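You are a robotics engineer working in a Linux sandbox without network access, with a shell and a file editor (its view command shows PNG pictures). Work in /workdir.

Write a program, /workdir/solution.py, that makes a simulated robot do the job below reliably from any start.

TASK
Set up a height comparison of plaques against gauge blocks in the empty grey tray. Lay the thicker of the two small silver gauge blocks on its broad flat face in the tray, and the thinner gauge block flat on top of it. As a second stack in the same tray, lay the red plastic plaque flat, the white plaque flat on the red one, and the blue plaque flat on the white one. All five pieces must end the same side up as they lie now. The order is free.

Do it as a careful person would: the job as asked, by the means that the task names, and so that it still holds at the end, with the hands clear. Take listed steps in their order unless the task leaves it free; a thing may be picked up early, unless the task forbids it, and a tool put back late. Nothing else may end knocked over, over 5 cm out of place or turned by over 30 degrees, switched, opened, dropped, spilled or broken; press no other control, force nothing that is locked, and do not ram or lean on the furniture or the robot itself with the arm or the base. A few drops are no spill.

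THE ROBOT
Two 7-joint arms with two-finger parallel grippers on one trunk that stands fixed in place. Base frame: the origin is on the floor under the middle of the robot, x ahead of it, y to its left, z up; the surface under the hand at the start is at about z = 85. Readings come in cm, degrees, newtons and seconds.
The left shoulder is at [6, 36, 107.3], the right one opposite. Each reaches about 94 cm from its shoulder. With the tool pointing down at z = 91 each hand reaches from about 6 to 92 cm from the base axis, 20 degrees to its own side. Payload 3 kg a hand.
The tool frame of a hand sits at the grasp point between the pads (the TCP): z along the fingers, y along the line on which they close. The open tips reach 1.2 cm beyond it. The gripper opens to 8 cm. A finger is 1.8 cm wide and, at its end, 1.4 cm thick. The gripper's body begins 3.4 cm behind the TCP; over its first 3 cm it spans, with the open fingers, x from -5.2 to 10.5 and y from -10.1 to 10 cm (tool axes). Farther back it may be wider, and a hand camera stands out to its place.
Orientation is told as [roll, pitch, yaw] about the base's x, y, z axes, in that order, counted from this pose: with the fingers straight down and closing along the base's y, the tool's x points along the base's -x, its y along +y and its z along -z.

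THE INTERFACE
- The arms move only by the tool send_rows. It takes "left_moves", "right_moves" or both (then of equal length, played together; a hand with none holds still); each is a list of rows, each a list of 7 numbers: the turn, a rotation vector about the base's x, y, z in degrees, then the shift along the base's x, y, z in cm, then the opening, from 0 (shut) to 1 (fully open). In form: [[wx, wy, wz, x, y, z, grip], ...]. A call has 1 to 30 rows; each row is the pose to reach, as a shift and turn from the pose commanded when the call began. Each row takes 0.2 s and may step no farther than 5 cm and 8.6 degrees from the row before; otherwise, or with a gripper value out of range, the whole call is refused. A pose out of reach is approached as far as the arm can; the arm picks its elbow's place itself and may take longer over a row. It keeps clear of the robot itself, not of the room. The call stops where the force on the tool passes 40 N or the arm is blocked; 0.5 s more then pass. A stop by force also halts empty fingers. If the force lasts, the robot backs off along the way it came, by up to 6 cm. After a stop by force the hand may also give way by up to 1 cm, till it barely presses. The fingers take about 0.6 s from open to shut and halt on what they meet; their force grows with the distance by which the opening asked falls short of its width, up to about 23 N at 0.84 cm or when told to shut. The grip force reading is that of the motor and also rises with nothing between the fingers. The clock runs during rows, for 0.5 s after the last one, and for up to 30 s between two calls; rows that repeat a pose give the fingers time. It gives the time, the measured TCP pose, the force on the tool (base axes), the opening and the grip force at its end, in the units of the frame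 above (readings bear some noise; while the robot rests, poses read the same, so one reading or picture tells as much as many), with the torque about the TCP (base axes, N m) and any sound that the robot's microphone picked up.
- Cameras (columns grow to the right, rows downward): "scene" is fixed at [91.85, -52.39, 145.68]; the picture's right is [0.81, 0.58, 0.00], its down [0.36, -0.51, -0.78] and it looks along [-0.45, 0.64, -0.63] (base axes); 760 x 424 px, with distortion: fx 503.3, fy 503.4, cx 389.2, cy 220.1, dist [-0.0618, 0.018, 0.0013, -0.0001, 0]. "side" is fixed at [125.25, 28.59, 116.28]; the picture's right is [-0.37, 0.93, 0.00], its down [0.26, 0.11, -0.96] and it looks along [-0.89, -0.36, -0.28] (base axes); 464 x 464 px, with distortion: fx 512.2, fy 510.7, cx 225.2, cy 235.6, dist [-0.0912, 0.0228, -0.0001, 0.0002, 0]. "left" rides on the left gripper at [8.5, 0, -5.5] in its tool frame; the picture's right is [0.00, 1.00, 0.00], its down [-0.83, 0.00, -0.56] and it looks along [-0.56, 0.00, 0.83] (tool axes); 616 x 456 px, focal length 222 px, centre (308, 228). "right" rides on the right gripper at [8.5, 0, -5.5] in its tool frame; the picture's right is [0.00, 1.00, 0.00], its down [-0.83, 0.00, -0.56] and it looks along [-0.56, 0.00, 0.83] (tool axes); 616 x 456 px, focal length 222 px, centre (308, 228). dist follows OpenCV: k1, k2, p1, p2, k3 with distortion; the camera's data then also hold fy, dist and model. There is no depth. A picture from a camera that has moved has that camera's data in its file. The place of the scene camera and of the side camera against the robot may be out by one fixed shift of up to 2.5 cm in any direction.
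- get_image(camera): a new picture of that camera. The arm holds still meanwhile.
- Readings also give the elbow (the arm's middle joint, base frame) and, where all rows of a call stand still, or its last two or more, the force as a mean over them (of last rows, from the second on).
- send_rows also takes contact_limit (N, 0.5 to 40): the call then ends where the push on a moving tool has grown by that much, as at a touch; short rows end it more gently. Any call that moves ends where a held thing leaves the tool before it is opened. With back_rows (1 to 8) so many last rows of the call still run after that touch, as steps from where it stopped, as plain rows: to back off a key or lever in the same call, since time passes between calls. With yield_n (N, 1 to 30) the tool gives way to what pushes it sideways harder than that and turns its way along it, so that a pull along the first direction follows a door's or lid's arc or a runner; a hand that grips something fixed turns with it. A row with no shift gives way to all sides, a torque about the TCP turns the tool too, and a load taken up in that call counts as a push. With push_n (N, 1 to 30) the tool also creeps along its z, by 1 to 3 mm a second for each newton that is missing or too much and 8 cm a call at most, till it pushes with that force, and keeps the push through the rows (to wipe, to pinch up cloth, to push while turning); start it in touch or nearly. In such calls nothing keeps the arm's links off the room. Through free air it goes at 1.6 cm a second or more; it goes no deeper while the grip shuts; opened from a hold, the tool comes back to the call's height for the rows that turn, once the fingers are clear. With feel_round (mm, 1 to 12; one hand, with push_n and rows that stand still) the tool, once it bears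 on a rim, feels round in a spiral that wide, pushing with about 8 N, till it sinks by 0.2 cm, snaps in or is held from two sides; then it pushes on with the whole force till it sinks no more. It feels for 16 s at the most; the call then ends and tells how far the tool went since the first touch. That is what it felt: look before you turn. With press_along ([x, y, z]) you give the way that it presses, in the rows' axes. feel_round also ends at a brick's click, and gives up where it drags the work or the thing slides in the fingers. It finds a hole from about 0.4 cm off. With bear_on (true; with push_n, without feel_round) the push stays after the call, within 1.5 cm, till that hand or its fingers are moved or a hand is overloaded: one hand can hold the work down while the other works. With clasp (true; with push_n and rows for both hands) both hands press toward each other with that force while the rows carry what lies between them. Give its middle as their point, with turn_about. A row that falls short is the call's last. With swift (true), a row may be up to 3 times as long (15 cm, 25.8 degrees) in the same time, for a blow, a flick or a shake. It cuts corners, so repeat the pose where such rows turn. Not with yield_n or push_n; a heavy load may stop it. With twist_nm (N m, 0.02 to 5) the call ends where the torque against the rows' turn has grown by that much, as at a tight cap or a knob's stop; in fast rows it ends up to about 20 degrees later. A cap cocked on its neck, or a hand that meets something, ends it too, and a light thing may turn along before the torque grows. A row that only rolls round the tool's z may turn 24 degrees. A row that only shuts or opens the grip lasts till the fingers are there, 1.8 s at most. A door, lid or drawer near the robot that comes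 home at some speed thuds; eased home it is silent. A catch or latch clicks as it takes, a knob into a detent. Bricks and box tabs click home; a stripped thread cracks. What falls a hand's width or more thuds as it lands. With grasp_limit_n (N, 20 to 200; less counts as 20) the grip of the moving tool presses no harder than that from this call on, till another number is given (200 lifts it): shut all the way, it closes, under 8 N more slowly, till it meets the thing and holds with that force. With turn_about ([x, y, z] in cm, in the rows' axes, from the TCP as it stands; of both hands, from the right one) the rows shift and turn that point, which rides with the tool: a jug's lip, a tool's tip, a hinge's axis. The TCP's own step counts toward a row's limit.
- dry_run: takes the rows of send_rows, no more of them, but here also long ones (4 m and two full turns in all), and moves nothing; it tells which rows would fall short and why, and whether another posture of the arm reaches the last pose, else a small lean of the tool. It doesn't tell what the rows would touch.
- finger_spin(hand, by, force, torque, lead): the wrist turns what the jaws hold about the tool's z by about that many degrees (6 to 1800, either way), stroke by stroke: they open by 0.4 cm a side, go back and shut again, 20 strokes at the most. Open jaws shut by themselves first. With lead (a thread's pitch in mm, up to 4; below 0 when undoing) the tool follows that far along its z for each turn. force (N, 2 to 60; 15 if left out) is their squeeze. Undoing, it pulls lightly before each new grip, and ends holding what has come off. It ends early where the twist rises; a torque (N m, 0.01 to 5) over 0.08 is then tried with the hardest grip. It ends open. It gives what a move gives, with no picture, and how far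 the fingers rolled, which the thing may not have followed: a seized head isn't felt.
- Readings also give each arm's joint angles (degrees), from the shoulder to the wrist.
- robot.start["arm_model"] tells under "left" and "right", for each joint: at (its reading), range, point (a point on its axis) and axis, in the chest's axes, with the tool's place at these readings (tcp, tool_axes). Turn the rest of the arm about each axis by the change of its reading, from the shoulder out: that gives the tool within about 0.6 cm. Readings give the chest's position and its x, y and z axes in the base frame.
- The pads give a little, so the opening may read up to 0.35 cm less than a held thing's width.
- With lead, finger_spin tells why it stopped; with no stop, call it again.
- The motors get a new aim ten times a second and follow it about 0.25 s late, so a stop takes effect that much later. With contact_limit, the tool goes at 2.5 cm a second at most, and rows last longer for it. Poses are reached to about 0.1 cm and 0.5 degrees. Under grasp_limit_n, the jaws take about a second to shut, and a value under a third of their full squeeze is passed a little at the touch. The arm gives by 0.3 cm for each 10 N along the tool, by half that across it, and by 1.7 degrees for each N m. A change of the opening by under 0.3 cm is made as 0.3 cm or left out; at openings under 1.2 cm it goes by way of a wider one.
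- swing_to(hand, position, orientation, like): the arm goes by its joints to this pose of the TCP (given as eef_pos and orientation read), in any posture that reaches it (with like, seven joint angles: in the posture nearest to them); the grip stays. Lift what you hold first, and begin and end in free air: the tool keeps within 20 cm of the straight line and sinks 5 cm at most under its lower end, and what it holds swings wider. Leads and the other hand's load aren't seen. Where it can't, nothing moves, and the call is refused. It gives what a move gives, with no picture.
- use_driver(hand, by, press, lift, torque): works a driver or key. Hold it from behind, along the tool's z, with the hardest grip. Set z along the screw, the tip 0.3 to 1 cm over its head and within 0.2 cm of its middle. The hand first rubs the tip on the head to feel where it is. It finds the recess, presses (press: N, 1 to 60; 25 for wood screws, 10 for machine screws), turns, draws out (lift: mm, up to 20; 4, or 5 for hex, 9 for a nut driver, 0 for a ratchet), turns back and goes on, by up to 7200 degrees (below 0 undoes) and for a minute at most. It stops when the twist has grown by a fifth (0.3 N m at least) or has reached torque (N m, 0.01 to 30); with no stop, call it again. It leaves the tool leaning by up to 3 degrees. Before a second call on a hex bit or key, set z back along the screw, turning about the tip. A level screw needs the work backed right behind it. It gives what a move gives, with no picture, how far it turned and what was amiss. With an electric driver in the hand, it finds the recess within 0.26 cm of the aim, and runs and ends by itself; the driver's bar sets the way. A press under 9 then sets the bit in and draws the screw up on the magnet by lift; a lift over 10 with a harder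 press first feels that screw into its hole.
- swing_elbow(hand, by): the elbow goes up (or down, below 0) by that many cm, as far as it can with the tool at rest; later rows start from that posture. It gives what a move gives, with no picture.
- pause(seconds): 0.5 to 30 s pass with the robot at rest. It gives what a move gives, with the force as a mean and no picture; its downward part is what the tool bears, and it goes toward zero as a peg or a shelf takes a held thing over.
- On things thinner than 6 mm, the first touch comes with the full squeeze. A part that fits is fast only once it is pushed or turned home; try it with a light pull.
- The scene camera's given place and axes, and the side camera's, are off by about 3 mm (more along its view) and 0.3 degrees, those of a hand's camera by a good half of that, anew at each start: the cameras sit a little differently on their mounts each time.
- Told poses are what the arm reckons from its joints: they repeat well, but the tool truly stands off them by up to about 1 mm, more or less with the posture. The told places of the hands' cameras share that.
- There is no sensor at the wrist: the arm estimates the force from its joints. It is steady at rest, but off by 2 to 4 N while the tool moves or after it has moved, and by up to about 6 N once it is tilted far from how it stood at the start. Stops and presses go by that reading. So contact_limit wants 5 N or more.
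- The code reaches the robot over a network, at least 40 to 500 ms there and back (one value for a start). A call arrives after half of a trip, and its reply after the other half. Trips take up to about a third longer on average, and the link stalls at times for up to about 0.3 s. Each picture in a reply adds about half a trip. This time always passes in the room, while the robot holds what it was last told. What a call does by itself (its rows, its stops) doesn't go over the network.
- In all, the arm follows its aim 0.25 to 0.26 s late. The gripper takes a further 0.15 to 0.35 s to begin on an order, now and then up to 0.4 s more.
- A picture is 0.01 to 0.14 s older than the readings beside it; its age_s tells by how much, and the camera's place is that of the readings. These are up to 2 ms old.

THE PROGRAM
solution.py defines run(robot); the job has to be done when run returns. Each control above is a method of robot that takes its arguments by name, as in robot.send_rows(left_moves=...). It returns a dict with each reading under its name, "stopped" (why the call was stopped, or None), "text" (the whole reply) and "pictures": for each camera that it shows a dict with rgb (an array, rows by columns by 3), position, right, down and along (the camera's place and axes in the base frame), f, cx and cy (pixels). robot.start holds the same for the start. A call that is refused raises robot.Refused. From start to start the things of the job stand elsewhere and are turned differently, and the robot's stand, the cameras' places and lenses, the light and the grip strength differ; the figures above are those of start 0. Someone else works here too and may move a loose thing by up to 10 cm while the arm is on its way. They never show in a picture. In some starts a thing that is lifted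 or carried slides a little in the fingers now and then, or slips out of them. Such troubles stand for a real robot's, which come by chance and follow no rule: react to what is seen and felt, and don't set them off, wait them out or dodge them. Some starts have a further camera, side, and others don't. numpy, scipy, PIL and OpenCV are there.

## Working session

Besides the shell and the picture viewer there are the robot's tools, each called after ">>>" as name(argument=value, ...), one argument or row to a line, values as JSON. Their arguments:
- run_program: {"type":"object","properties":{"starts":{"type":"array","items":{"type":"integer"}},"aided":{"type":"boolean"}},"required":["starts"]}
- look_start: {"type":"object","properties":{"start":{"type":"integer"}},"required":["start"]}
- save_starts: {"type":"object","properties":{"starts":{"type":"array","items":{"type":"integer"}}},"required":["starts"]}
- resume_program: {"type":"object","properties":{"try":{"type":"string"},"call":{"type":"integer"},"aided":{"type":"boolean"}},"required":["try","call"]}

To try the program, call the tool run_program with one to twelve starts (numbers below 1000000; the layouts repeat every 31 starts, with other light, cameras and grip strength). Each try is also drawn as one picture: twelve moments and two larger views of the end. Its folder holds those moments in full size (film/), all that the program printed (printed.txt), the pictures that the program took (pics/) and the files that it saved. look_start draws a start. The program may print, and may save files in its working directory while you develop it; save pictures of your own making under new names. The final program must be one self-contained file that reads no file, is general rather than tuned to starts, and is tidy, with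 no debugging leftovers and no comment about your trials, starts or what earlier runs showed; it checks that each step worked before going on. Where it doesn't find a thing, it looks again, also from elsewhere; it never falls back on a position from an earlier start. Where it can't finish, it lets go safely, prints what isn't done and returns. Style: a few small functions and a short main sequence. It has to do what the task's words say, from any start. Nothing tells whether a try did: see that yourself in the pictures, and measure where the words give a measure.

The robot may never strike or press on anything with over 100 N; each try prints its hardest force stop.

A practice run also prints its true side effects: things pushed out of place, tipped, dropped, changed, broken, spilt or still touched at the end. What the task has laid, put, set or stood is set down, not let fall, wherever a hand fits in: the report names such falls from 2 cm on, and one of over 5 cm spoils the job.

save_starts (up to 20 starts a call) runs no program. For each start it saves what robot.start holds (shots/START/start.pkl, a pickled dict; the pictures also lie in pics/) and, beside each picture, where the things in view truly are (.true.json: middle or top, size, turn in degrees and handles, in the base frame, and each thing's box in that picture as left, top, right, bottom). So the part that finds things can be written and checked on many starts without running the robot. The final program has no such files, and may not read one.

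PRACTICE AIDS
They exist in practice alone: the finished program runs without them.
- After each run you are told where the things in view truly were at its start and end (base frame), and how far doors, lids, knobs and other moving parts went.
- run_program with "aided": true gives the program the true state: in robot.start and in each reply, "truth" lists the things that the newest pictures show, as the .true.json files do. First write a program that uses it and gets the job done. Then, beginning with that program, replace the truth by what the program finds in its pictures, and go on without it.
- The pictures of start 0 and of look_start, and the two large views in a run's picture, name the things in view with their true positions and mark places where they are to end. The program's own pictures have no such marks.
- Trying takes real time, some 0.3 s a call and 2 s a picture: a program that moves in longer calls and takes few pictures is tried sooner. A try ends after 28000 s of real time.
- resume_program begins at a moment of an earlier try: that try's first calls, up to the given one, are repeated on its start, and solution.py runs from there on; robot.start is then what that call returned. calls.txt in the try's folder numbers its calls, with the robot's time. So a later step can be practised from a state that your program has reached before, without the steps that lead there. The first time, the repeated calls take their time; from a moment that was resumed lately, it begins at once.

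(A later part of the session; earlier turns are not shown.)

>>> run_program(
  starts=[3,4,7,9,10,11,12,14,15,16],
  aided=true,
)

```text
start 3: the program ran to its end; ended at 222 s after 154 calls; force stops 0; side effects: none; picture: runs/007_start3/film.png
truly, at the start (base frame, cm): gauge block middle [54.8, 4.0, 85.5], turned 73.0 degrees; tested sample tray top [78.3, -4.0, 85.4], turned -88.0 degrees; gauge block middle [56.3, -1.6, 85.2], turned 106.0 degrees; test plaque middle [56.2, -14.4, 85.2], turned 115.0 degrees; test plaque middle [73.6, 19.9, 85.2], turned 72.0 degrees; test plaque middle [63.2, 13.1, 85.2], turned 42.0 degrees; white door switch plunger middle [75.3, -22.9, 88.7], slid to -0.0 (shut 0.0, open 0.8); grey door switch plunger middle [75.4, -28.6, 88.7], slid to -0.0 (shut 0.0, open 0.8); black door switch plunger middle [74.7, -35.2, 88.7], slid to -0.0 (shut 0.0, open 0.8); door switch middle [75.3, -22.9, 86.7], turned -95.0 degrees; door switch middle [75.4, -28.6, 86.7], turned -85.0 degrees; thickness gauge zero button middle [80.1, 43.4, 97.6], slid to -0.0 (shut 0.0, open 0.3); door switch middle [74.7, -35.2, 86.7], turned -91.0 degrees; thickness gauge spindle middle [82.0, 45.0, 100.7], slid to -0.0 (shut 0.0, open 3.5); thickness gauge on button middle [80.1, 46.6, 97.6], slid to -0.0 (shut 0.0, open 0.3); second white door switch plunger middle [82.0, -23.0, 88.7], slid to -0.0 (shut 0.0, open 0.8)
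truly, at the end (base frame, cm): gauge block middle [74.5, -11.8, 85.9], turned -88.0 degrees; tested sample tray top [78.3, -4.0, 85.4], turned -88.0 degrees; gauge block middle [74.5, -11.9, 86.6], turned -88.0 degrees; test plaque middle [75.5, 1.7, 85.6], turned -178.0 degrees; test plaque middle [75.5, 1.7, 86.1], turned 2.0 degrees; test plaque middle [75.3, 1.8, 86.6], turned 2.0 degrees; life tester preset dial middle [53.9, -71.2, 108.5], turned to 0.0 degrees (shut 0.0, open 120.0)
truly, parts that move: white door switch plunger slides from 0 (shut) to 8 (open) mm: -0 at the start, -0 to -0 on the way, -0 at the end; grey door switch plunger slides from 0 (shut) to 8 (open) mm: -0 at the start, -0 to -0 on the way, -0 at the end; black door switch plunger slides from 0 (shut) to 8 (open) mm: -0 at the start, -0 to -0 on the way, -0 at the end; thickness gauge zero button slides from 0 (shut) to 3 (open) mm: -0 at the start, -0 to -0 on the way, -0 at the end; thickness gauge spindle slides from 0 (shut) to 35 (open) mm: -0 at the start, -0 to -0 on the way, -0 at the end; thickness gauge on button slides from 0 (shut) to 3 (open) mm: -0 at the start, -0 to -0 on the way, -0 at the end; second white door switch plunger slides from 0 (shut) to 8 (open) mm: -0 at the start, -0 to -0 on the way, -0 at the end; abrader power switch turns from -7 (shut) to 7 (open) degrees: -7 at the start, -7 to -7 on the way, -7 at the end

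start 4: the program ran to its end; ended at 214 s after 156 calls; force stops 0; side effects: none; picture: runs/007_start4/film.png
truly, at the start (base frame, cm): gauge block middle [55.0, 8.7, 85.5], turned 57.0 degrees; tested sample tray top [75.9, -4.1, 85.4], turned 6.0 degrees; gauge block middle [49.8, -9.9, 85.2], turned 37.0 degrees; test plaque middle [50.3, -17.9, 85.2], turned 135.0 degrees; test plaque middle [76.1, 10.5, 85.2], turned 88.0 degrees; test plaque middle [64.8, 15.4, 85.2], turned 48.0 degrees; white door switch plunger middle [74.0, -26.8, 88.7], slid to -0.0 (shut 0.0, open 0.8); door switch middle [74.0, -26.8, 86.7], turned -95.0 degrees; grey door switch plunger middle [74.1, -32.5, 88.7], slid to -0.0 (shut 0.0, open 0.8); door switch middle [74.1, -32.5, 86.7], turned -85.0 degrees; thickness gauge zero button middle [75.1, 43.4, 97.6], slid to -0.0 (shut 0.0, open 0.3); door switch middle [73.4, -39.1, 86.7], turned -91.0 degrees; second white door switch plunger middle [80.7, -26.9, 88.7], slid to -0.0 (shut 0.0, open 0.8); sample tray middle [77.0, -32.9, 86.1], turned -90.0 degrees; thickness gauge spindle middle [77.0, 45.0, 100.7], slid to -0.0 (shut 0.0, open 3.5); sample tray middle [75.9, -4.1, 86.1], turned 6.0 degrees
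truly, at the end (base frame, cm): gauge block middle [68.7, -8.9, 85.9], turned 6.0 degrees; tested sample tray top [75.9, -4.1, 85.4], turned 6.0 degrees; gauge block middle [68.6, -8.9, 86.6], turned 6.0 degrees; test plaque middle [82.1, -6.1, 85.6], turned -174.0 degrees; test plaque middle [82.1, -6.0, 86.1], turned 6.0 degrees; test plaque middle [82.0, -5.9, 86.6], turned 6.0 degrees; life tester preset dial middle [48.9, -71.2, 108.5], turned to 0.0 degrees (shut 0.0, open 120.0); abrader power switch middle [53.2, 62.6, 91.1], turned to -7.0 degrees (shut -7.0, open 7.0); abrader rubs dial middle [51.5, 67.3, 90.9], turned to -0.0 degrees (shut 0.0, open 70.0); thickness gauge spindle middle [77.0, 45.0, 100.7], slid to -0.0 (shut 0.0, open 3.5); black door switch plunger middle [73.4, -39.1, 88.7], slid to -0.0 (shut 0.0, open 0.8); abrader supply reel middle [62.6, 69.5, 103.0], turned to 0.0 degrees (shut 0.0, open 360.0); grey door switch plunger middle [74.1, -32.5, 88.7], slid to -0.0 (shut 0.0, open 0.8)
truly, parts that move: white door switch plunger slides from 0 (shut) to 8 (open) mm: -0 at the start, -0 to -0 on the way, -0 at the end; grey door switch plunger slides from 0 (shut) to 8 (open) mm: -0 at the start, -0 to -0 on the way, -0 at the end; thickness gauge zero button slides from 0 (shut) to 3 (open) mm: -0 at the start, -0 to -0 on the way, -0 at the end; second white door switch plunger slides from 0 (shut) to 8 (open) mm: -0 at the start, -0 to -0 on the way, -0 at the end; thickness gauge spindle slides from 0 (shut) to 35 (open) mm: -0 at the start, -0 to -0 on the way, -0 at the end; thickness gauge on button slides from 0 (shut) to 3 (open) mm: -0 at the start, -0 to -0 on the way, -0 at the end; life tester preset dial turns from 0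 (shut) to 120 (open) degrees: 0 at the start, 0 to 0 on the way, 0 at the end; abrader power switch turns from -7 (shut) to 7 (open) degrees: -7 at the start, -7 to -7 on the way, -7 at the end

start 7: the program ran to its end; ended at 265 s after 192 calls; force stops 0; side effects: plaque doesn't lie flat; plaque doesn't lie flat; picture: runs/007_start7/film.png
truly, at the start (base frame, cm): gauge block middle [44.4, 9.4, 85.5], turned -109.0 degrees; tested sample tray top [72.7, -3.2, 85.4], turned -100.0 degrees; gauge block middle [46.9, -8.9, 85.2], turned 63.0 degrees; test plaque middle [45.6, -21.2, 85.2], turned 115.0 degrees; test plaque middle [71.6, 14.9, 85.2], turned -45.0 degrees; test plaque middle [62.0, 18.1, 85.2], turned -156.0 degrees; thickness gauge zero button middle [70.1, 43.4, 97.6], slid to -0.0 (shut 0.0, open 0.3); thickness gauge spindle middle [72.0, 45.0, 100.7], slid to -0.0 (shut 0.0, open 3.5); white door switch plunger middle [65.6, -22.9, 88.7], slid to -0.0 (shut 0.0, open 0.8); thickness gauge on button middle [70.1, 46.6, 97.6], slid to -0.0 (shut 0.0, open 0.3); door switch middle [65.6, -22.9, 86.7], turned -95.0 degrees; grey door switch plunger middle [65.7, -28.6, 88.7], slid to -0.0 (shut 0.0, open 0.8); second white door switch plunger middle [72.3, -23.0, 88.7], slid to -0.0 (shut 0.0, open 0.8); door switch middle [65.7, -28.6, 86.7], turned -85.0 degrees; second grey door switch plunger middle [72.0, -28.8, 88.7], slid to -0.0 (shut 0.0, open 0.8); door switch middle [72.3, -23.0, 86.7], turned -88.0 degrees
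truly, at the end (base frame, cm): gauge block middle [68.8, 4.9, 85.9], turned -101.0 degrees; tested sample tray top [71.0, -3.3, 85.4], turned -100.0 degrees; gauge block middle [68.8, 4.9, 86.6], turned 80.0 degrees; test plaque middle [67.6, -8.7, 85.6], turned 81.0 degrees; test plaque middle [68.9, 0.4, 86.5], turned -83.0 degrees; test plaque middle [69.0, -1.4, 86.6], turned 96.0 degrees; black door switch plunger middle [65.0, -35.2, 88.7], slid to -0.0 (shut 0.0, open 0.8); life tester preset dial middle [43.9, -71.2, 108.5], turned to 0.0 degrees (shut 0.0, open 120.0); thickness gauge zero button middle [70.1, 43.4, 97.6], slid to -0.0 (shut 0.0, open 0.3); grey door switch plunger middle [65.7, -28.6, 88.7], slid to -0.0 (shut 0.0, open 0.8); door switch middle [65.0, -35.2, 86.7], turned -91.0 degrees; thickness gauge on button middle [70.1, 46.6, 97.6], slid to -0.0 (shut 0.0, open 0.3); thickness gauge spindle middle [72.0, 45.0, 100.7], slid to -0.0 (shut 0.0, open 3.5); door switch middle [65.7, -28.6, 86.7], turned -85.0 degrees; white door switch plunger middle [65.6, -22.9, 88.7], slid to -0.0 (shut 0.0, open 0.8); door switch middle [65.6, -22.9, 86.7], turned -95.0 degrees
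truly, parts that move: thickness gauge zero button slides from 0 (shut) to 3 (open) mm: -0 at the start, -0 to -0 on the way, -0 at the end; thickness gauge spindle slides from 0 (shut) to 35 (open) mm: -0 at the start, -0 to -0 on the way, -0 at the end; white door switch plunger slides from 0 (shut) to 8 (open) mm: -0 at the start, -0 to -0 on the way, -0 at the end; thickness gauge on button slides from 0 (shut) to 3 (open) mm: -0 at the start, -0 to -0 on the way, -0 at the end; grey door switch plunger slides from 0 (shut) to 8 (open) mm: -0 at the start, -0 to -0 on the way, -0 at the end; second white door switch plunger slides from 0 (shut) to 8 (open) mm: -0 at the start, -0 to -0 on the way, -0 at the end; second grey door switch plunger slides from 0 (shut) to 8 (open) mm: -0 at the start, -0 to -0 on the way, -0 at the end; life tester preset dial turns from 0 (shut) to 120 (open) degrees: 0 at the start, 0 to 0 on the way, 0 at the end

start 9: the program ran to its end; ended at 239 s after 126 calls; force stops 0; side effects: none; picture: runs/007_start9/film.png
truly, at the start (base frame, cm): gauge block middle [55.5, -2.3, 85.5], turned 58.0 degrees; tested sample tray top [75.9, -11.5, 85.4], turned -89.0 degrees; gauge block middle [48.9, -6.8, 85.2], turned -128.0 degrees; test plaque middle [59.1, -20.3, 85.2], turned 178.0 degrees; test plaque middle [76.2, 8.7, 85.2], turned -141.0 degrees; test plaque middle [64.7, 20.3, 85.2], turned 31.0 degrees; white door switch plunger middle [74.0, -28.9, 88.7], slid to -0.0 (shut 0.0, open 0.8); grey door switch plunger middle [74.1, -34.6, 88.7], slid to -0.0 (shut 0.0, open 0.8); door switch middle [74.0, -28.9, 86.7], turned -95.0 degrees; door switch middle [74.1, -34.6, 86.7], turned -85.0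 degrees; second white door switch plunger middle [80.7, -29.0, 88.7], slid to -0.0 (shut 0.0, open 0.8); black door switch plunger middle [73.4, -41.2, 88.7], slid to -0.0 (shut 0.0, open 0.8); second grey door switch plunger middle [80.4, -34.8, 88.7], slid to -0.0 (shut 0.0, open 0.8); door switch middle [80.7, -29.0, 86.7], turned -88.0 degrees; sample tray middle [77.0, -35.0, 86.1], turned -90.0 degrees; door switch middle [73.4, -41.2, 86.7], turned -91.0 degrees
truly, at the end (base frame, cm): gauge block middle [71.8, -4.1, 85.9], turned 91.0 degrees; tested sample tray top [75.9, -11.5, 85.4], turned -89.0 degrees; gauge block middle [72.0, -4.0, 86.6], turned -89.0 degrees; test plaque middle [73.3, -17.4, 85.6], turned -89.0 degrees; test plaque middle [73.3, -17.4, 86.1], turned -88.0 degrees; test plaque middle [73.4, -17.4, 86.6], turned -88.0 degrees; life tester preset dial middle [48.9, -71.2, 108.5], turned to 0.0 degrees (shut 0.0, open 120.0); abrader power switch middle [53.2, 62.6, 91.1], turned to -7.0 degrees (shut -7.0, open 7.0); abrader rubs dial middle [51.5, 67.3, 90.9], turned to -0.0 degrees (shut 0.0, open 70.0); thickness gauge spindle middle [77.0, 45.0, 100.7], slid to -0.0 (shut 0.0, open 3.5); abrader supply reel middle [62.6, 69.5, 103.0], turned to 0.0 degrees (shut 0.0, open 360.0); black door switch plunger middle [73.4, -41.2, 88.7], slid to -0.0 (shut 0.0, open 0.8); grey door switch plunger middle [74.1, -34.6, 88.7], slid to -0.0 (shut 0.0, open 0.8)
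truly, parts that move: white door switch plunger slides from 0 (shut) to 8 (open) mm: -0 at the start, -0 to -0 on the way, -0 at the end; grey door switch plunger slides from 0 (shut) to 8 (open) mm: -0 at the start, -0 to -0 on the way, -0 at the end; second white door switch plunger slides from 0 (shut) to 8 (open) mm: -0 at the start, -0 to -0 on the way, -0 at the end; black door switch plunger slides from 0 (shut) to 8 (open) mm: -0 at the start, -0 to -0 on the way, -0 at the end; second grey door switch plunger slides from 0 (shut) to 8 (open) mm: -0 at the start, -0 to -0 on the way, -0 at the end; thickness gauge zero button slides from 0 (shut) to 3 (open) mm: -0 at the start, -0 to -0 on the way, -0 at the end; thickness gauge spindle slides from 0 (shut) to 35 (open) mm: -0 at the start, -0 to -0 on the way, -0 at the end; thickness gauge on button slides from 0 (shut) to 3 (open) mm: -0 at the start, -0 to -0 on the way, -0 at the end

start 10: the program ran to its end; ended at 192 s after 136 calls; force stops 0; side effects: none; picture: runs/007_start10/film.png
truly, at the start (base frame, cm): gauge block middle [57.3, -1.5, 85.5], turned -89.0 degrees; tested sample tray top [81.7, -10.8, 85.4], turned 89.0 degrees; gauge block middle [67.5, -10.0, 85.2], turned -57.0 degrees; test plaque middle [57.3, -25.0, 85.2], turned -61.0 degrees; test plaque middle [80.4, 7.5, 85.2], turned 43.0 degrees; test plaque middle [70.3, 13.6, 85.2], turned -161.0 degrees; thickness gauge zero button middle [80.1, 38.4, 97.6], slid to -0.0 (shut 0.0, open 0.3); thickness gauge spindle middle [82.0, 40.0, 100.7], slid to -0.0 (shut 0.0, open 3.5); thickness gauge on button middle [80.1, 41.6, 97.6], slid to -0.0 (shut 0.0, open 0.3); thickness gauge middle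 [85.0, 40.0, 93.7], turned -90.0 degrees; lamp module middle [89.0, 15.8, 86.1], turned -90.0 degrees; abrader power switch middle [58.2, 57.6, 91.1], turned to -7.0 degrees (shut -7.0, open 7.0); abrader supply reel middle [67.6, 64.5, 103.0], turned to 0.0 degrees (shut 0.0, open 360.0); white door switch plunger middle [79.0, -35.1, 88.7], slid to -0.0 (shut 0.0, open 0.8); door switch middle [79.0, -35.1, 86.7], turned -95.0 degrees; grey door switch plunger middle [79.1, -40.8, 88.7], slid to -0.0 (shut 0.0, open 0.8)
truly, at the end (base frame, cm): gauge block middle [77.6, -18.3, 85.9], turned 89.0 degrees; tested sample tray top [81.7, -10.8, 85.4], turned 89.0 degrees; gauge block middle [77.5, -18.4, 86.6], turned 89.0 degrees; test plaque middle [79.1, -5.1, 85.6], turned -1.0 degrees; test plaque middle [79.1, -5.1, 86.1], turned -2.0 degrees; test plaque middle [79.2, -5.2, 86.6], turned 178.0 degrees; abrader power switch middle [58.2, 57.6, 91.1], turned to -7.0 degrees (shut -7.0, open 7.0); abrader rubs dial middle [56.5, 62.3, 90.9], turned to -0.0 degrees (shut 0.0, open 70.0); abrader supply reel middle [67.6, 64.5, 103.0], turned to 0.0 degrees (shut 0.0, open 360.0)
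truly, parts that move: thickness gauge zero button slides from 0 (shut) to 3 (open) mm: -0 at the start, -0 to -0 on the way, -0 at the end; thickness gauge spindle slides from 0 (shut) to 35 (open) mm: -0 at the start, -0 to -0 on the way, -0 at the end; thickness gauge on button slides from 0 (shut) to 3 (open) mm: -0 at the start, -0 to -0 on the way, -0 at the end; abrader power switch turns from -7 (shut) to 7 (open) degrees: -7 at the start, -7 to -7 on the way, -7 at the end; abrader supply reel turns from 0 (shut) to 360 (open) degrees: 0 at the start, 0 to 0 on the way, 0 at the end; white door switch plunger slides from 0 (shut) to 8 (open) mm: -0 at the start, -0 to -0 on the way, -0 at the end; grey door switch plunger slides from 0 (shut) to 8 (open) mm: -0 at the start, -0 to -0 on the way, -0 at the end; abrader rubs dial turns from 0 (shut) to 70 (open) degrees: -0 at the start, -0 to -0 on the way, -0 at the end

start 11: the program ran to its end; ended at 236 s after 156 calls; force stops 0; side effects: none; picture: runs/007_start11/film.png
truly, at the start (base frame, cm): gauge block middle [64.8, -0.3, 85.5], turned 127.0 degrees; tested sample tray top [80.0, -9.7, 85.4], turned -82.0 degrees; gauge block middle [54.2, -5.9, 85.2], turned 101.0 degrees; test plaque middle [57.8, -17.6, 85.2], turned -140.0 degrees; test plaque middle [82.3, 9.3, 85.2], turned 118.0 degrees; test plaque middle [66.4, 15.1, 85.2], turned -111.0 degrees; thickness gauge spindle middle [82.0, 40.0, 100.7], slid to -0.0 (shut 0.0, open 3.5); lamp module middle [84.6, 23.0, 86.1], turned -90.0 degrees; thickness gauge middle [85.0, 40.0, 93.7], turned -90.0 degrees; white door switch plunger middle [74.6, -27.9, 88.7], slid to -0.0 (shut 0.0, open 0.8); door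 switch middle [74.6, -27.9, 86.7], turned -95.0 degrees; grey door switch plunger middle [74.7, -33.6, 88.7], slid to -0.0 (shut 0.0, open 0.8); door switch middle [74.7, -33.6, 86.7], turned -85.0 degrees; abrader power switch middle [58.2, 57.6, 91.1], turned to -7.0 degrees (shut -7.0, open 7.0); black door switch plunger middle [74.0, -40.2, 88.7], slid to -0.0 (shut 0.0, open 0.8); door switch middle [74.0, -40.2, 86.7], turned -91.0 degrees
truly, at the end (base frame, cm): gauge block middle [75.1, -2.9, 85.9], turned -82.0 degrees; tested sample tray top [80.2, -9.7, 85.4], turned -83.0 degrees; gauge block middle [75.1, -3.0, 86.6], turned -82.0 degrees; test plaque middle [78.2, -15.8, 85.6], turned -83.0 degrees; test plaque middle [78.2, -15.9, 86.1], turned -83.0 degrees; test plaque middle [78.2, -15.9, 86.6], turned -83.0 degrees; abrader power switch middle [58.2, 57.6, 91.1], turned to -7.0 degrees (shut -7.0, open 7.0); abrader rubs dial middle [56.5, 62.3, 90.9], turned to -0.0 degrees (shut 0.0, open 70.0); abrader supply reel middle [67.6, 64.5, 103.0], turned to 0.0 degrees (shut 0.0, open 360.0); black door switch plunger middle [74.0, -40.2, 88.7], slid to -0.0 (shut 0.0, open 0.8)
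truly, parts that move: thickness gauge spindle slides from 0 (shut) to 35 (open) mm: -0 at the start, -0 to -0 on the way, -0 at the end; white door switch plunger slides from 0 (shut) to 8 (open) mm: -0 at the start, -0 to -0 on the way, -0 at the end; grey door switch plunger slides from 0 (shut) to 8 (open) mm: -0 at the start, -0 to -0 on the way, -0 at the end; abrader power switch turns from -7 (shut) to 7 (open) degrees: -7 at the start, -7 to -7 on the way, -7 at the end; black door switch plunger slides from 0 (shut) to 8 (open) mm: -0 at the start, -0 to -0 on the way, -0 at the end; abrader supply reel turns from 0 (shut) to 360 (open) degrees: 0 at the start, 0 to 0 on the way, 0 at the end; abrader rubs dial turns from 0 (shut) to 70 (open) degrees: -0 at the start, -0 to -0 on the way, -0 at the end; thickness gauge zero button slides from 0 (shut) to 3 (open) mm: -0 at the start, -0 to -0 on the way, -0 at the end

start 12: the program ran to its end; ended at 260 s after 152 calls; force stops 0; side effects: none; picture: runs/007_start12/film.png
truly, at the start (base frame, cm): gauge block middle [49.5, 10.8, 85.5], turned 126.0 degrees; tested sample tray top [72.4, 2.8, 85.4], turned 91.0 degrees; gauge block middle [45.5, -5.9, 85.2], turned 40.0 degrees; test plaque middle [46.7, -18.5, 85.2], turned -2.0 degrees; test plaque middle [71.8, 20.5, 85.2], turned -85.0 degrees; test plaque middle [61.9, 22.8, 85.2], turned -19.0 degrees; black door switch plunger middle [71.7, -30.2, 88.7], slid to -0.0 (shut 0.0, open 0.8); grey door switch plunger middle [72.4, -23.6, 88.7], slid to -0.0 (shut 0.0, open 0.8); white door switch plunger middle [72.3, -17.9, 88.7], slid to -0.0 (shut 0.0, open 0.8); door switch middle [71.7, -30.2, 86.7], turned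 -91.0 degrees; door switch middle [72.4, -23.6, 86.7], turned -85.0 degrees; door switch middle [72.3, -17.9, 86.7], turned -95.0 degrees; second grey door switch plunger middle [78.7, -23.8, 88.7], slid to -0.0 (shut 0.0, open 0.8); second black door switch plunger middle [79.1, -30.4, 88.7], slid to -0.0 (shut 0.0, open 0.8); sample tray middle [75.3, -24.0, 86.1], turned -90.0 degrees; second white door switch plunger middle [79.0, -18.0, 88.7], slid to -0.0 (shut 0.0, open 0.8)
truly, at the end (base frame, cm): gauge block middle [72.6, -4.8, 85.9], turned 91.0 degrees; tested sample tray top [72.6, 2.8, 85.4], turned 90.0 degrees; gauge block middle [72.6, -4.8, 86.6], turned 91.0 degrees; test plaque middle [75.1, 8.5, 85.6], turned -89.0 degrees; test plaque middle [75.1, 8.6, 86.1], turned -89.0 degrees; test plaque middle [75.1, 8.6, 86.6], turned -89.0 degrees; life tester preset dial middle [43.9, -66.2, 108.5], turned to 0.0 degrees (shut 0.0, open 120.0); thickness gauge zero button middle [70.1, 48.4, 97.6], slid to -0.0 (shut 0.0, open 0.3); thickness gauge on button middle [70.1, 51.6, 97.6], slid to -0.0 (shut 0.0, open 0.3); life tester ram middle [49.1, -72.0, 101.2], slid to -0.0 (shut 0.0, open 6.0); thickness gauge spindle middle [72.0, 50.0, 100.7], slid to -0.0 (shut 0.0, open 3.5); black door switch plunger middle [71.7, -30.2, 88.7], slid to -0.0 (shut 0.0, open 0.8); reel cover middle [57.0, -72.0, 120.4], turned 0.0 degrees; door switch middle [71.7, -30.2, 86.7], turned -91.0 degrees; grey door switch plunger middle [72.4, -23.6, 88.7], slid to -0.0 (shut 0.0, open 0.8)
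truly, parts that move: black door switch plunger slides from 0 (shut) to 8 (open) mm: -0 at the start, -0 to -0 on the way, -0 at the end; grey door switch plunger slides from 0 (shut) to 8 (open) mm: -0 at the start, -0 to -0 on the way, -0 at the end; white door switch plunger slides from 0 (shut) to 8 (open) mm: -0 at the start, -0 to -0 on the way, -0 at the end; second grey door switch plunger slides from 0 (shut) to 8 (open) mm: -0 at the start, -0 to -0 on the way, -0 at the end; second black door switch plunger slides from 0 (shut) to 8 (open) mm: -0 at the start, -0 to -0 on the way, -0 at the end; second white door switch plunger slides from 0 (shut) to 8 (open) mm: -0 at the start, -0 to -0 on the way, -0 at the end; life tester preset dial turns from 0 (shut) to 120 (open) degrees: 0 at the start, 0 to 0 on the way, 0 at the end; thickness gauge zero button slides from 0 (shut) to 3 (open) mm: -0 at the start, -0 to -0 on the way, -0 at the end

start 14: the program ran to its end; ended at 249 s after 166 calls; force stops 0; side effects: none; picture: runs/007_start14/film.png
truly, at the start (base frame, cm): gauge block middle [47.5, 3.3, 85.5], turned 60.0 degrees; tested sample tray top [68.0, -10.0, 85.4], turned -71.0 degrees; gauge block middle [50.4, -7.5, 85.2], turned -70.0 degrees; test plaque middle [44.0, -19.2, 85.2], turned -169.0 degrees; test plaque middle [71.3, 7.1, 85.2], turned 2.0 degrees; test plaque middle [62.9, 18.1, 85.2], turned 9.0 degrees; thickness gauge zero button middle [70.1, 43.4, 97.6], slid to -0.0 (shut 0.0, open 0.3); thickness gauge spindle middle [72.0, 45.0, 100.7], slid to -0.0 (shut 0.0, open 3.5); thickness gauge on button middle [70.1, 46.6, 97.6], slid to -0.0 (shut 0.0, open 0.3); white door switch plunger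 middle [69.0, -29.4, 88.7], slid to -0.0 (shut 0.0, open 0.8); door switch middle [69.0, -29.4, 86.7], turned -95.0 degrees; grey door switch plunger middle [69.1, -35.1, 88.7], slid to -0.0 (shut 0.0, open 0.8); door switch middle [69.1, -35.1, 86.7], turned -85.0 degrees; black door switch plunger middle [68.4, -41.7, 88.7], slid to -0.0 (shut 0.0, open 0.8); sample tray middle [68.0, -10.0, 86.1], turned -71.0 degrees; second white door switch plunger middle [75.7, -29.5, 88.7], slid to -0.0 (shut 0.0, open 0.8)
truly, at the end (base frame, cm): gauge block middle [61.7, -4.1, 85.9], turned -71.0 degrees; tested sample tray top [68.0, -10.0, 85.4], turned -71.0 degrees; gauge block middle [61.6, -4.0, 86.6], turned -71.0 degrees; test plaque middle [67.4, -16.4, 85.6], turned -71.0 degrees; test plaque middle [67.4, -16.4, 86.1], turned -72.0 degrees; test plaque middle [67.3, -16.6, 86.6], turned -72.0 degrees; abrader power switch middle [48.2, 62.6, 91.1], turned to -7.0 degrees (shut -7.0, open 7.0); life tester preset dial middle [43.9, -71.2, 108.5], turned to 0.0 degrees (shut 0.0, open 120.0); thickness gauge zero button middle [70.1, 43.4, 97.6], slid to -0.0 (shut 0.0, open 0.3); thickness gauge on button middle [70.1, 46.6, 97.6], slid to -0.0 (shut 0.0, open 0.3); thickness gauge spindle middle [72.0, 45.0, 100.7], slid to -0.0 (shut 0.0, open 3.5); abrader rubs dial middle [46.5, 67.3, 90.9], turned to -0.0 degrees (shut 0.0, open 70.0); grey door switch plunger middle [69.1, -35.1, 88.7], slid to -0.0 (shut 0.0, open 0.8); black door switch plunger middle [68.4, -41.7, 88.7], slid to -0.0 (shut 0.0, open 0.8); white door switch plunger middle [69.0, -29.4, 88.7], slid to -0.0 (shut 0.0, open 0.8); abrader supply reel middle [57.6, 69.5, 103.0], turned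 to 0.0 degrees (shut 0.0, open 360.0)
truly, parts that move: thickness gauge zero button slides from 0 (shut) to 3 (open) mm: -0 at the start, -0 to -0 on the way, -0 at the end; thickness gauge spindle slides from 0 (shut) to 35 (open) mm: -0 at the start, -0 to -0 on the way, -0 at the end; thickness gauge on button slides from 0 (shut) to 3 (open) mm: -0 at the start, -0 to -0 on the way, -0 at the end; white door switch plunger slides from 0 (shut) to 8 (open) mm: -0 at the start, -0 to -0 on the way, -0 at the end; grey door switch plunger slides from 0 (shut) to 8 (open) mm: -0 at the start, -0 to -0 on the way, -0 at the end; black door switch plunger slides from 0 (shut) to 8 (open) mm: -0 at the start, -0 to -0 on the way, -0 at the end; second white door switch plunger slides from 0 (shut) to 8 (open) mm: -0 at the start, -0 to -0 on the way, -0 at the end; life tester preset dial turns from 0 (shut) to 120 (open) degrees: 0 at the start, 0 to 0 on the way, 0 at the end

start 15: the program ran to its end; ended at 249 s after 170 calls; force stops 0; side effects: none; picture: runs/007_start15/film.png
truly, at the start (base frame, cm): gauge block middle [54.0, 2.7, 85.5], turned -15.0 degrees; tested sample tray top [78.8, -5.7, 85.4], turned -177.0 degrees; gauge block middle [60.3, -7.4, 85.2], turned 140.0 degrees; test plaque middle [49.9, -9.3, 85.2], turned 85.0 degrees; test plaque middle [75.4, 9.7, 85.2], turned 129.0 degrees; test plaque middle [65.5, 17.3, 85.2], turned 171.0 degrees; thickness gauge zero button middle [75.1, 38.4, 97.6], slid to -0.0 (shut 0.0, open 0.3); thickness gauge spindle middle [77.0, 40.0, 100.7], slid to -0.0 (shut 0.0, open 3.5); thickness gauge on button middle [75.1, 41.6, 97.6], slid to -0.0 (shut 0.0, open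 0.3); thickness gauge middle [80.0, 40.0, 93.7], turned -90.0 degrees; lamp module middle [84.0, 27.7, 86.1], turned -90.0 degrees; white door switch plunger middle [74.0, -23.2, 88.7], slid to -0.0 (shut 0.0, open 0.8); grey door switch plunger middle [74.1, -28.9, 88.7], slid to -0.0 (shut 0.0, open 0.8); door switch middle [74.0, -23.2, 86.7], turned -95.0 degrees; black door switch plunger middle [73.4, -35.5, 88.7], slid to -0.0 (shut 0.0, open 0.8); door switch middle [74.1, -28.9, 86.7], turned -85.0 degrees
truly, at the end (base frame, cm): gauge block middle [71.1, -2.1, 85.9], turned 3.0 degrees; tested sample tray top [78.8, -5.7, 85.4], turned -177.0 degrees; gauge block middle [71.2, -2.3, 86.6], turned -177.0 degrees; test plaque middle [84.7, -8.2, 85.6], turned 3.0 degrees; test plaque middle [84.6, -8.2, 86.1], turned -176.0 degrees; test plaque middle [84.6, -8.2, 86.6], turned -177.0 degrees; thickness gauge zero button middle [75.1, 38.4, 97.6], slid to -0.0 (shut 0.0, open 0.3); thickness gauge spindle middle [77.0, 40.0, 100.7], slid to -0.0 (shut 0.0, open 3.5); life tester preset dial middle [48.9, -76.2, 108.5], turned to 0.0 degrees (shut 0.0, open 120.0); black door switch plunger middle [73.4, -35.5, 88.7], slid to -0.0 (shut 0.0, open 0.8)
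truly, parts that move: thickness gauge zero button slides from 0 (shut) to 3 (open) mm: -0 at the start, -0 to -0 on the way, -0 at the end; thickness gauge spindle slides from 0 (shut) to 35 (open) mm: -0 at the start, -0 to -0 on the way, -0 at the end; thickness gauge on button slides from 0 (shut) to 3 (open) mm: -0 at the start, -0 to -0 on the way, -0 at the end; white door switch plunger slides from 0 (shut) to 8 (open) mm: -0 at the start, -0 to -0 on the way, -0 at the end; grey door switch plunger slides from 0 (shut) to 8 (open) mm: -0 at the start, -0 to -0 on the way, -0 at the end; black door switch plunger slides from 0 (shut) to 8 (open) mm: -0 at the start, -0 to -0 on the way, -0 at the end; life tester preset dial turns from 0 (shut) to 120 (open) degrees: 0 at the start, 0 to 0 on the way, 0 at the end; island bench plaques drawer slides from 0 (shut) to 420 (open) mm: 0 at the start, 0 to 0 on the way, 0 at the end

start 16: the program ran to its end; ended at 223 s after 150 calls; force stops 0; side effects: none; picture: runs/007_start16/film.png
truly, at the start (base frame, cm): gauge block middle [57.9, -0.9, 85.5], turned 68.0 degrees; tested sample tray top [78.8, -15.2, 85.4], turned -85.0 degrees; gauge block middle [59.2, -15.1, 85.2], turned -129.0 degrees; test plaque middle [60.1, -25.5, 85.2], turned 179.0 degrees; test plaque middle [80.8, 14.9, 85.2], turned 50.0 degrees; test plaque middle [67.9, 13.5, 85.2], turned -100.0 degrees; sample tray middle [78.8, -15.2, 86.1], turned -85.0 degrees; white door switch plunger middle [79.0, -34.8, 88.7], slid to -0.0 (shut 0.0, open 0.8); thickness gauge spindle middle [82.0, 40.0, 100.7], slid to -0.0 (shut 0.0, open 3.5); island bench switches drawer middle [60.8, -18.6, 68.9], slid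 to 0.0 (shut 0.0, open 42.0); door switch middle [79.0, -34.8, 86.7], turned -95.0 degrees; grey door switch plunger middle [79.1, -40.5, 88.7], slid to -0.0 (shut 0.0, open 0.8); door switch middle [79.1, -40.5, 86.7], turned -85.0 degrees; lamp module middle [89.0, 16.1, 86.1], turned -90.0 degrees; second white door switch plunger middle [85.7, -34.9, 88.7], slid to -0.0 (shut 0.0, open 0.8); thickness gauge middle [85.0, 40.0, 93.7], turned -90.0 degrees
truly, at the end (base frame, cm): gauge block middle [74.2, -7.9, 85.9], turned -85.0 degrees; tested sample tray top [78.8, -15.2, 85.4], turned -85.0 degrees; gauge block middle [74.1, -8.0, 86.6], turned -85.0 degrees; test plaque middle [76.6, -21.1, 85.6], turned -85.0 degrees; test plaque middle [76.7, -21.2, 86.1], turned -86.0 degrees; test plaque middle [76.7, -21.2, 86.6], turned -86.0 degrees; abrader power switch middle [58.2, 57.6, 91.1], turned to -7.0 degrees (shut -7.0, open 7.0); abrader rubs dial middle [56.5, 62.3, 90.9], turned to -0.0 degrees (shut 0.0, open 70.0); abrader supply reel middle [67.6, 64.5, 103.0], turned to 0.0 degrees (shut 0.0, open 360.0)
truly, parts that move: white door switch plunger slides from 0 (shut) to 8 (open) mm: -0 at the start, -0 to -0 on the way, -0 at the end; thickness gauge spindle slides from 0 (shut) to 35 (open) mm: -0 at the start, -0 to -0 on the way, -0 at the end; island bench switches drawer slides from 0 (shut) to 420 (open) mm: 0 at the start, 0 to 0 on the way, 0 at the end; grey door switch plunger slides from 0 (shut) to 8 (open) mm: -0 at the start, -0 to -0 on the way, -0 at the end; second white door switch plunger slides from 0 (shut) to 8 (open) mm: -0 at the start, -0 to -0 on the way, -0 at the end; abrader power switch turns from -7 (shut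) to 7 (open) degrees: -7 at the start, -7 to -7 on the way, -7 at the end; thickness gauge zero button slides from 0 (shut) to 3 (open) mm: -0 at the start, -0 to -0 on the way, -0 at the end; thickness gauge on button slides from 0 (shut) to 3 (open) mm: -0 at the start, -0 to -0 on the way, -0 at the end
```

```bash
cd /workdir && grep -v survey runs/007_start7/log.txt | cut -c1-260; grep -H -E "MOVED|LOST" runs/007_*/log.txt | cut -c1-200
```

```text
PLAN thick right 0.0 Grip(turn=180, ahead=0.0, lean=0) Box(xy=array([70.07,  4.93]), yaw=-100.0, top=86.4, size=(3.5, 2.0, 1.0)) True
  30.8 right hover [44.31  9.37 95.3 ] [-0.2, -0.2, 70.7] [0.4, 1.8, 0.8] 3.59 
  32.0 right near [44.44  9.36 90.76] [-0.2, -0.1, 71.3] [1.4, 1.1, 1.5] 3.59 
  35.8 right touch [44.37  9.43 86.23] [-0.1, 0.0, 70.8] [-0.9, 2.5, -0.1] 3.55 stopped in row 16 (right hand): the force on the tool changed by as mu True err [-0.03  0.03 -0.04]
  37.6 right shut [44.37  9.43 86.23] [-0.1, 0.0, 70.8] [-1.0, 2.7, -0.5] 1.95 
  38.9 right lifted [44.36  9.44 90.78] [0.2, 0.2, 71.1] [-0.2, 2.3, 1.0] 1.95 
  41.7 right carried [70.11  4.93 90.74] [-0.3, 0.0, 80.0] [-1.3, 0.5, 0.4] 1.95 
   held [0.03 0.07] 0.0 -0.14000000000000057
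  45.4 right laid [70.1   4.94 86.6 ] [0.2, 0.0, 80.0] [-3.0, 1.8, 2.0] 1.95 stopped in row 15 (right hand): the force on the tool changed by as mu True err [ 0.03  0.01 -0.07]
  47.9 right left [70.    4.85 90.71] [0.2, 0.0, 80.0] [-2.3, -0.6, 0.6] 3.04 
   laid tray [0. 0.] [0.03 0.07] 0.0 90.6
PLAN thin right 0.0 Grip(turn=0, ahead=0.0, lean=0) Box(xy=array([70.1,  5. ]), yaw=80.0, top=86.9, size=(3.5, 2.0, 0.5)) True
  62.2 right hover [46.91 -9.01 95.33] [0.1, -0.1, 62.8] [1.5, -1.0, 0.3] 3.63 
  63.4 right near [46.85 -8.91 90.74] [0.1, -0.1, 62.8] [1.1, 2.3, 1.7] 3.63 
  67.3 right touch [46.94 -8.88 86.22] [0.1, -0.1, 63.3] [-1.6, 0.4, 0.5] 3.63 stopped in row 16 (right hand): the force on the tool changed by as mu True err [ 0.04  0.02 -0.05]
  68.4 right shut [46.95 -8.88 86.22] [0.1, -0.1, 63.3] [-1.5, 0.3, 0.5] 1.91 
  69.6 right lifted [46.87 -8.94 90.36] [0.0, 0.1, 62.9] [-1.0, 1.1, -0.4] 0.0 stopped in row 4 (right hand): the held thing left the tool; the comma
  69.6 right carried [46.87 -8.94 90.36] [0.0, 0.1, 62.9] [-1.0, 1.1, -0.4] 0.0 stopped in row 4 (right hand): the held thing left the tool; the comma
LOST [{'name': 'gauge block', 'centre': [70.1, 5.0, 85.9], 'size': [3.5, 2.0, 1.0], 'yaw': -100.0, 'tilt': 0, 'foot_top_z': [85.4, 86.4]}, {'name': 'gauge block', 'centre': [46.8, -8.9, 85.2], 'size': [3.5, 2.0, 0.5], 'yaw': 64.0, 'tilt': 0, 'foot_top_z': [85.
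PLAN thin right 0.0 Grip(turn=0, ahead=0.0, lean=0) Box(xy=array([70.1,  5. ]), yaw=80.0, top=86.9, size=(3.5, 2.0, 0.5)) True
  84.7 right hover [46.81 -8.81 95.25] [-0.2, 0.3, 64.1] [-0.1, 0.4, 0.2] 3.63 
  85.9 right near [46.81 -8.92 90.71] [0.0, -0.1, 63.9] [-1.7, -0.3, 1.4] 3.63 
  89.8 right touch [46.8  -8.87 86.2 ] [0.0, -0.1, 63.9] [-0.5, 0.2, -0.6] 3.63 stopped in row 16 (right hand): the force on the tool changed by as mu True err [ 0.    0.03 -0.07]
  91.2 right shut [46.79 -8.87 86.2 ] [0.0, -0.1, 63.9] [-0.6, 0.2, -0.7] 1.91 
  92.5 right lifted [46.78 -9.   90.8 ] [0.0, -0.1, 63.9] [1.2, 1.0, 0.0] 1.91 
  96.0 right carried [70.08  5.02 90.89] [0.3, 0.2, 80.2] [0.5, 2.8, 0.3] 1.91 
   held [-0.1  0. ] 0.0 -0.6899999999999977
  99.5 right laid [70.13  5.01 87.61] [-0.3, -0.2, 80.2] [1.0, 0.6, 0.8] 1.91 stopped in row 14 (right hand): the force on the tool changed by as mu True err [ 0.03  0.01 -0.06]
 102.1 right left [70.01  5.02 90.71] [-0.2, 0.3, 79.7] [0.2, 1.4, -0.1] 3.0 
   laid tray [0. 0.] [-0.1  0. ] 0.0 90.2
PLAN red right 0.0 Grip(turn=0, ahead=0.0, lean=0) Box(xy=array([68.98, -8.43]), yaw=80.0, top=85.9, size=(7.0, 4.5, 0.5)) True
 116.9 right hover [ 45.65 -21.11  95.26] [-0.1, -0.1, 115.4] [1.0, 1.5, 0.7] 6.08 
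 118.0 right near [ 45.57 -21.26  90.74] [-0.1, -0.1, 114.7] [-1.1, 2.3, 1.8] 6.08 
 121.7 right touch [ 45.59 -21.17  86.24] [0.0, -0.1, 114.8] [-0.2, 1.7, 0.4] 6.08 stopped in row 15 (right hand): the force on the tool changed by as mu True err [-0.01  0.03 -0.03]
 123.5 right shut [ 45.59 -21.16  86.24] [0.0, -0.1, 114.8] [0.3, 1.9, 1.2] 4.41 
 124.9 right lifted [ 45.62 -21.17  90.8 ] [0.0, 0.0, 115.2] [0.2, 0.9, 1.9] 4.41 
 127.7 right carried [68.9  -8.44 90.67] [0.2, 0.3, 80.0] [0.6, 1.2, 0.6] 4.41 
   held [-0.08 -0.07] 0.0 -0.6700000000000017
 131.5 right laid [69.1  -8.43 86.58] [0.1, -0.2, 80.0] [0.9, 0.6, 0.9] 4.41 stopped in row 15 (right hand): the force on the tool changed by as mu True err [ 0.12  0.   -0.09]
 134.0 right left [69.   -8.49 90.73] [0.1, 0.3, 80.1] [-0.1, -0.9, -0.6] 5.5 
   laid tray [0. 0.] [-0.08 -0.07] 0.0 90.0
PLAN white left 0.1 Grip(turn=0, ahead=0.0, lean=0) Box(xy=array([69. , -8.5]), yaw=260.0, top=86.4, size=(7.0, 4.5, 0.5)) True
 149.8 left hover [71.52 14.97 95.23] [-0.1, -0.1, -44.8] [0.9, -1.3, 0.2] 6.08 
 150.9 left near [71.58 14.88 90.8 ] [0.2, 0.3, -45.1] [-0.7, -0.2, 0.8] 6.08 
 154.7 left touch [71.72 14.96 86.25] [0.0, -0.1, -45.1] [0.3, -1.7, 0.7] 6.08 stopped in row 16 (left hand): the force on the tool changed by as muc True err [ 0.12  0.06 -0.02]
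 156.4 left shut [71.66 14.85 86.24] [0.0, -0.1, -45.1] [0.2, -0.6, 0.5] 4.41 
 157.8 left lifted [71.6  14.97 90.73] [0.0, 0.0, -45.1] [0.1, -1.5, -1.8] 4.41 
 159.8 left carried [69.69 -1.95 90.71] [0.0, 0.1, -84.7] [-0.5, 0.0, 0.3] 0.0 stopped in row 8 (left hand): the held thing left the tool; the comman
LOST [{'name': 'gauge block', 'centre': [70.1, 5.0, 85.9], 'size': [3.5, 2.0, 1.0], 'yaw': -100.0, 'tilt': 0, 'foot_top_z': [85.4, 86.4]}, {'name': 'gauge block', 'centre': [70.1, 5.0, 86.6], 'size': [3.5, 2.0, 0.5], 'yaw': 80.0, 'tilt': 0, 'foot_top_z': [86.4
PLAN white right 2.2 Grip(turn=180, ahead=1.9600000000000002, lean=0) Box(xy=array([69. , -8.5]), yaw=260.0, top=86.4, size=(7.0, 4.5, 0.5)) True
 179.7 right hover [70.29 -1.08 97.4 ] [0.1, 0.4, 98.2] [-0.6, 1.7, 0.8] 5.38 
 181.5 right near [70.37 -1.17 90.83] [0.0, 0.0, 97.7] [-2.0, 1.6, 0.6] 5.38 
 184.6 right touch [70.31 -1.14 87.92] [0.0, 0.0, 98.2] [-0.9, 1.4, 1.9] 5.38  False err [-0.06  0.   -0.55]
 186.0 right shut [70.31 -1.14 87.91] [0.0, 0.0, 98.2] [-0.9, 1.5, 1.9] 0.0 
PLAN white right 1.7 Grip(turn=180, ahead=1.9600000000000002, lean=0) Box(xy=array([68.5, -8.6]), yaw=260.0, top=86.4, size=(7.0, 4.5, 0.5)) True
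 190.2 right hover [69.86 -1.27 97.49] [-0.1, 0.1, 96.8] [0.0, 1.5, -1.0] 5.62 
 191.2 right near [69.76 -1.26 90.78] [-0.2, -0.3, 96.9] [1.3, 0.5, 1.0] 5.62 
 194.3 right touch [69.89 -1.19 87.86] [0.1, 0.1, 96.8] [-0.3, 1.6, -0.1] 5.62  False err [ 0.05  0.06 -0.61]
 195.7 right shut [69.89 -1.2  87.85] [0.1, 0.1, 96.8] [-0.3, 1.6, 0.0] 0.0 
PLAN white right 1.6 Grip(turn=180, ahead=1.9600000000000002, lean=0) Box(xy=array([68.2, -8.6]), yaw=260.0, top=86.4, size=(7.0, 4.5, 0.5)) True
 199.8 right hover [69.6  -1.34 97.4 ] [0.0, -0.1, 97.0] [-0.8, 1.0, 1.3] 5.54 
 200.8 right near [69.52 -1.37 90.79] [0.0, -0.2, 97.0] [0.1, 0.0, 1.2] 5.54 
 203.9 right touch [69.59 -1.34 87.93] [0.0, -0.1, 97.0] [-1.1, 1.1, 1.2] 5.54  False err [ 0.05  0.01 -0.54]
 205.3 right shut [69.59 -1.34 87.93] [0.0, -0.1, 97.0] [-1.1, 1.1, 1.2] 0.0 
PLAN white right 1.1 Grip(turn=180, ahead=1.9600000000000002, lean=0) Box(xy=array([67.9, -8.7]), yaw=260.0, top=86.4, size=(7.0, 4.5, 0.5)) True
 209.4 right hover [69.37 -1.36 97.54] [-0.1, -0.2, 97.0] [0.1, 0.3, 0.7] 5.81 
 210.7 right near [69.3  -1.31 90.77] [-0.3, 0.2, 97.0] [0.0, 1.9, 1.2] 5.81 
 213.7 right touch [69.37 -1.45 87.79] [0.2, -0.1, 97.0] [-0.3, 1.2, 2.5] 5.81  False err [ 0.03 -0.1  -0.68]
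 215.3 right shut [69.38 -1.44 87.84] [0.1, -0.1, 97.0] [-0.4, 0.5, 1.8] 0.0 
PLAN white right 0.9 Grip(turn=180, ahead=1.9600000000000002, lean=0) Box(xy=array([67.8, -8.7]), yaw=260.0, top=86.4, size=(7.0, 4.5, 0.5)) True
 219.3 right hover [69.28 -1.3  97.64] [-0.3, 0.2, 97.0] [1.3, 0.5, 0.3] 5.89 
 220.5 right near [69.24 -1.36 90.67] [0.1, -0.1, 97.0] [1.2, 0.8, 1.2] 5.89 
 223.7 right touch [69.22 -1.32 87.94] [0.1, -0.1, 97.0] [-0.4, 1.0, -0.1] 5.89  False err [-0.02  0.03 -0.53]
 225.1 right shut [69.21 -1.32 87.93] [0.1, -0.1, 97.0] [-0.4, 1.0, -0.2] 0.0 
PLAN blue left 0.0 Grip(turn=180, ahead=0.0, lean=0) Box(xy=array([68.8,  0.6]), yaw=96.0, top=88.2, size=(7.0, 4.5, 0.5)) True
 234.4 left hover [61.92 18.23 95.39] [0.0, 0.5, 23.9] [0.5, 0.2, 0.0] 6.08 
 235.7 left near [62.   18.06 90.72] [0.0, -0.2, 23.9] [-0.1, -1.2, -0.8] 6.08 
 239.4 left touch [61.99 18.12 86.24] [0.0, -0.2, 23.9] [0.7, -1.0, 1.0] 6.08 stopped in row 16 (left hand): the force on the tool changed by as muc True err [-0.01  0.02 -0.03]
 241.9 left shut [62.06 18.03 86.23] [0.0, -0.2, 23.9] [1.4, 0.9, 3.1] 4.41 
 243.4 left lifted [61.9  18.12 90.73] [0.0, 0.2, 24.2] [0.1, -0.3, -0.8] 4.41 
 247.0 left carried [68.91  0.65 90.71] [-0.1, -0.1, -83.7] [-0.2, -0.7, -0.2] 4.41 
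   held [0.1 0. ] 1.0 -0.7099999999999937
 249.9 left laid [68.75  0.52 88.58] [0.2, 0.1, -84.2] [0.1, -0.7, 3.9] 4.41  False err [-0.05 -0.08 -0.39]
 252.2 left left [68.76  0.61 90.73] [-0.3, 0.1, -84.2] [0.2, -0.2, -0.1] 5.5 
   laid tray [0. 0.] [0.1 0. ] 1.0 90.0
runs/007_start10/log.txt:MOVED2 thick [57.3 -1.5] [56.  -0.8]
runs/007_start10/log.txt:MOVED thick [56.  -0.8] [50.7  2.2]
runs/007_start11/log.txt:MOVED2 red [ 57.8 -17.6] [ 56.4 -10.5]
runs/007_start12/log.txt:MOVED2 thin [45.5 -5.9] [47.6 -0.5]
runs/007_start12/log.txt:LOST [{'name': 'gauge block', 'centre': [72.5, -4.8, 85.9], 'size': [3.5, 2.0, 1.0], 'yaw': 91.0, 'tilt': 0, 'foot_top_z': [85.4, 86.4]}, {'name': 'gauge block', 'centre': [72
runs/007_start14/log.txt:LOST [{'name': 'gauge block', 'centre': [52.3, 1.0, 85.5], 'size': [3.5, 2.0, 1.0], 'yaw': 5.0, 'tilt': 0, 'foot_top_z': [85.0, 86.0]}, {'name': 'gauge block', 'centre': [50.4
runs/007_start14/log.txt:LOST [{'name': 'gauge block', 'centre': [61.7, -4.1, 85.9], 'size': [3.5, 2.0, 1.0], 'yaw': -71.0, 'tilt': 0, 'foot_top_z': [85.4, 86.4]}, {'name': 'gauge block', 'centre': [5
runs/007_start3/log.txt:LOST [{'name': 'gauge block', 'centre': [74.5, -11.8, 85.9], 'size': [3.5, 2.0, 1.0], 'yaw': -88.0, 'tilt': 0, 'foot_top_z': [85.4, 86.4]}, {'name': 'gauge block', 'centre': [5
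runs/007_start3/log.txt:MOVED2 thin [59.5 -3.4] [52.7 -4.5]
runs/007_start4/log.txt:MOVED2 white [56.  -0.1] [56.4  5.7]
runs/007_start4/log.txt:MOVED white [56.4  5.7] [56.5  6.8]
runs/007_start7/log.txt:LOST [{'name': 'gauge block', 'centre': [70.1, 5.0, 85.9], 'size': [3.5, 2.0, 1.0], 'yaw': -100.0, 'tilt': 0, 'foot_top_z': [85.4, 86.4]}, {'name': 'gauge block', 'centre': [46
runs/007_start7/log.txt:LOST [{'name': 'gauge block', 'centre': [70.1, 5.0, 85.9], 'size': [3.5, 2.0, 1.0], 'yaw': -100.0, 'tilt': 0, 'foot_top_z': [85.4, 86.4]}, {'name': 'gauge block', 'centre': [70
```

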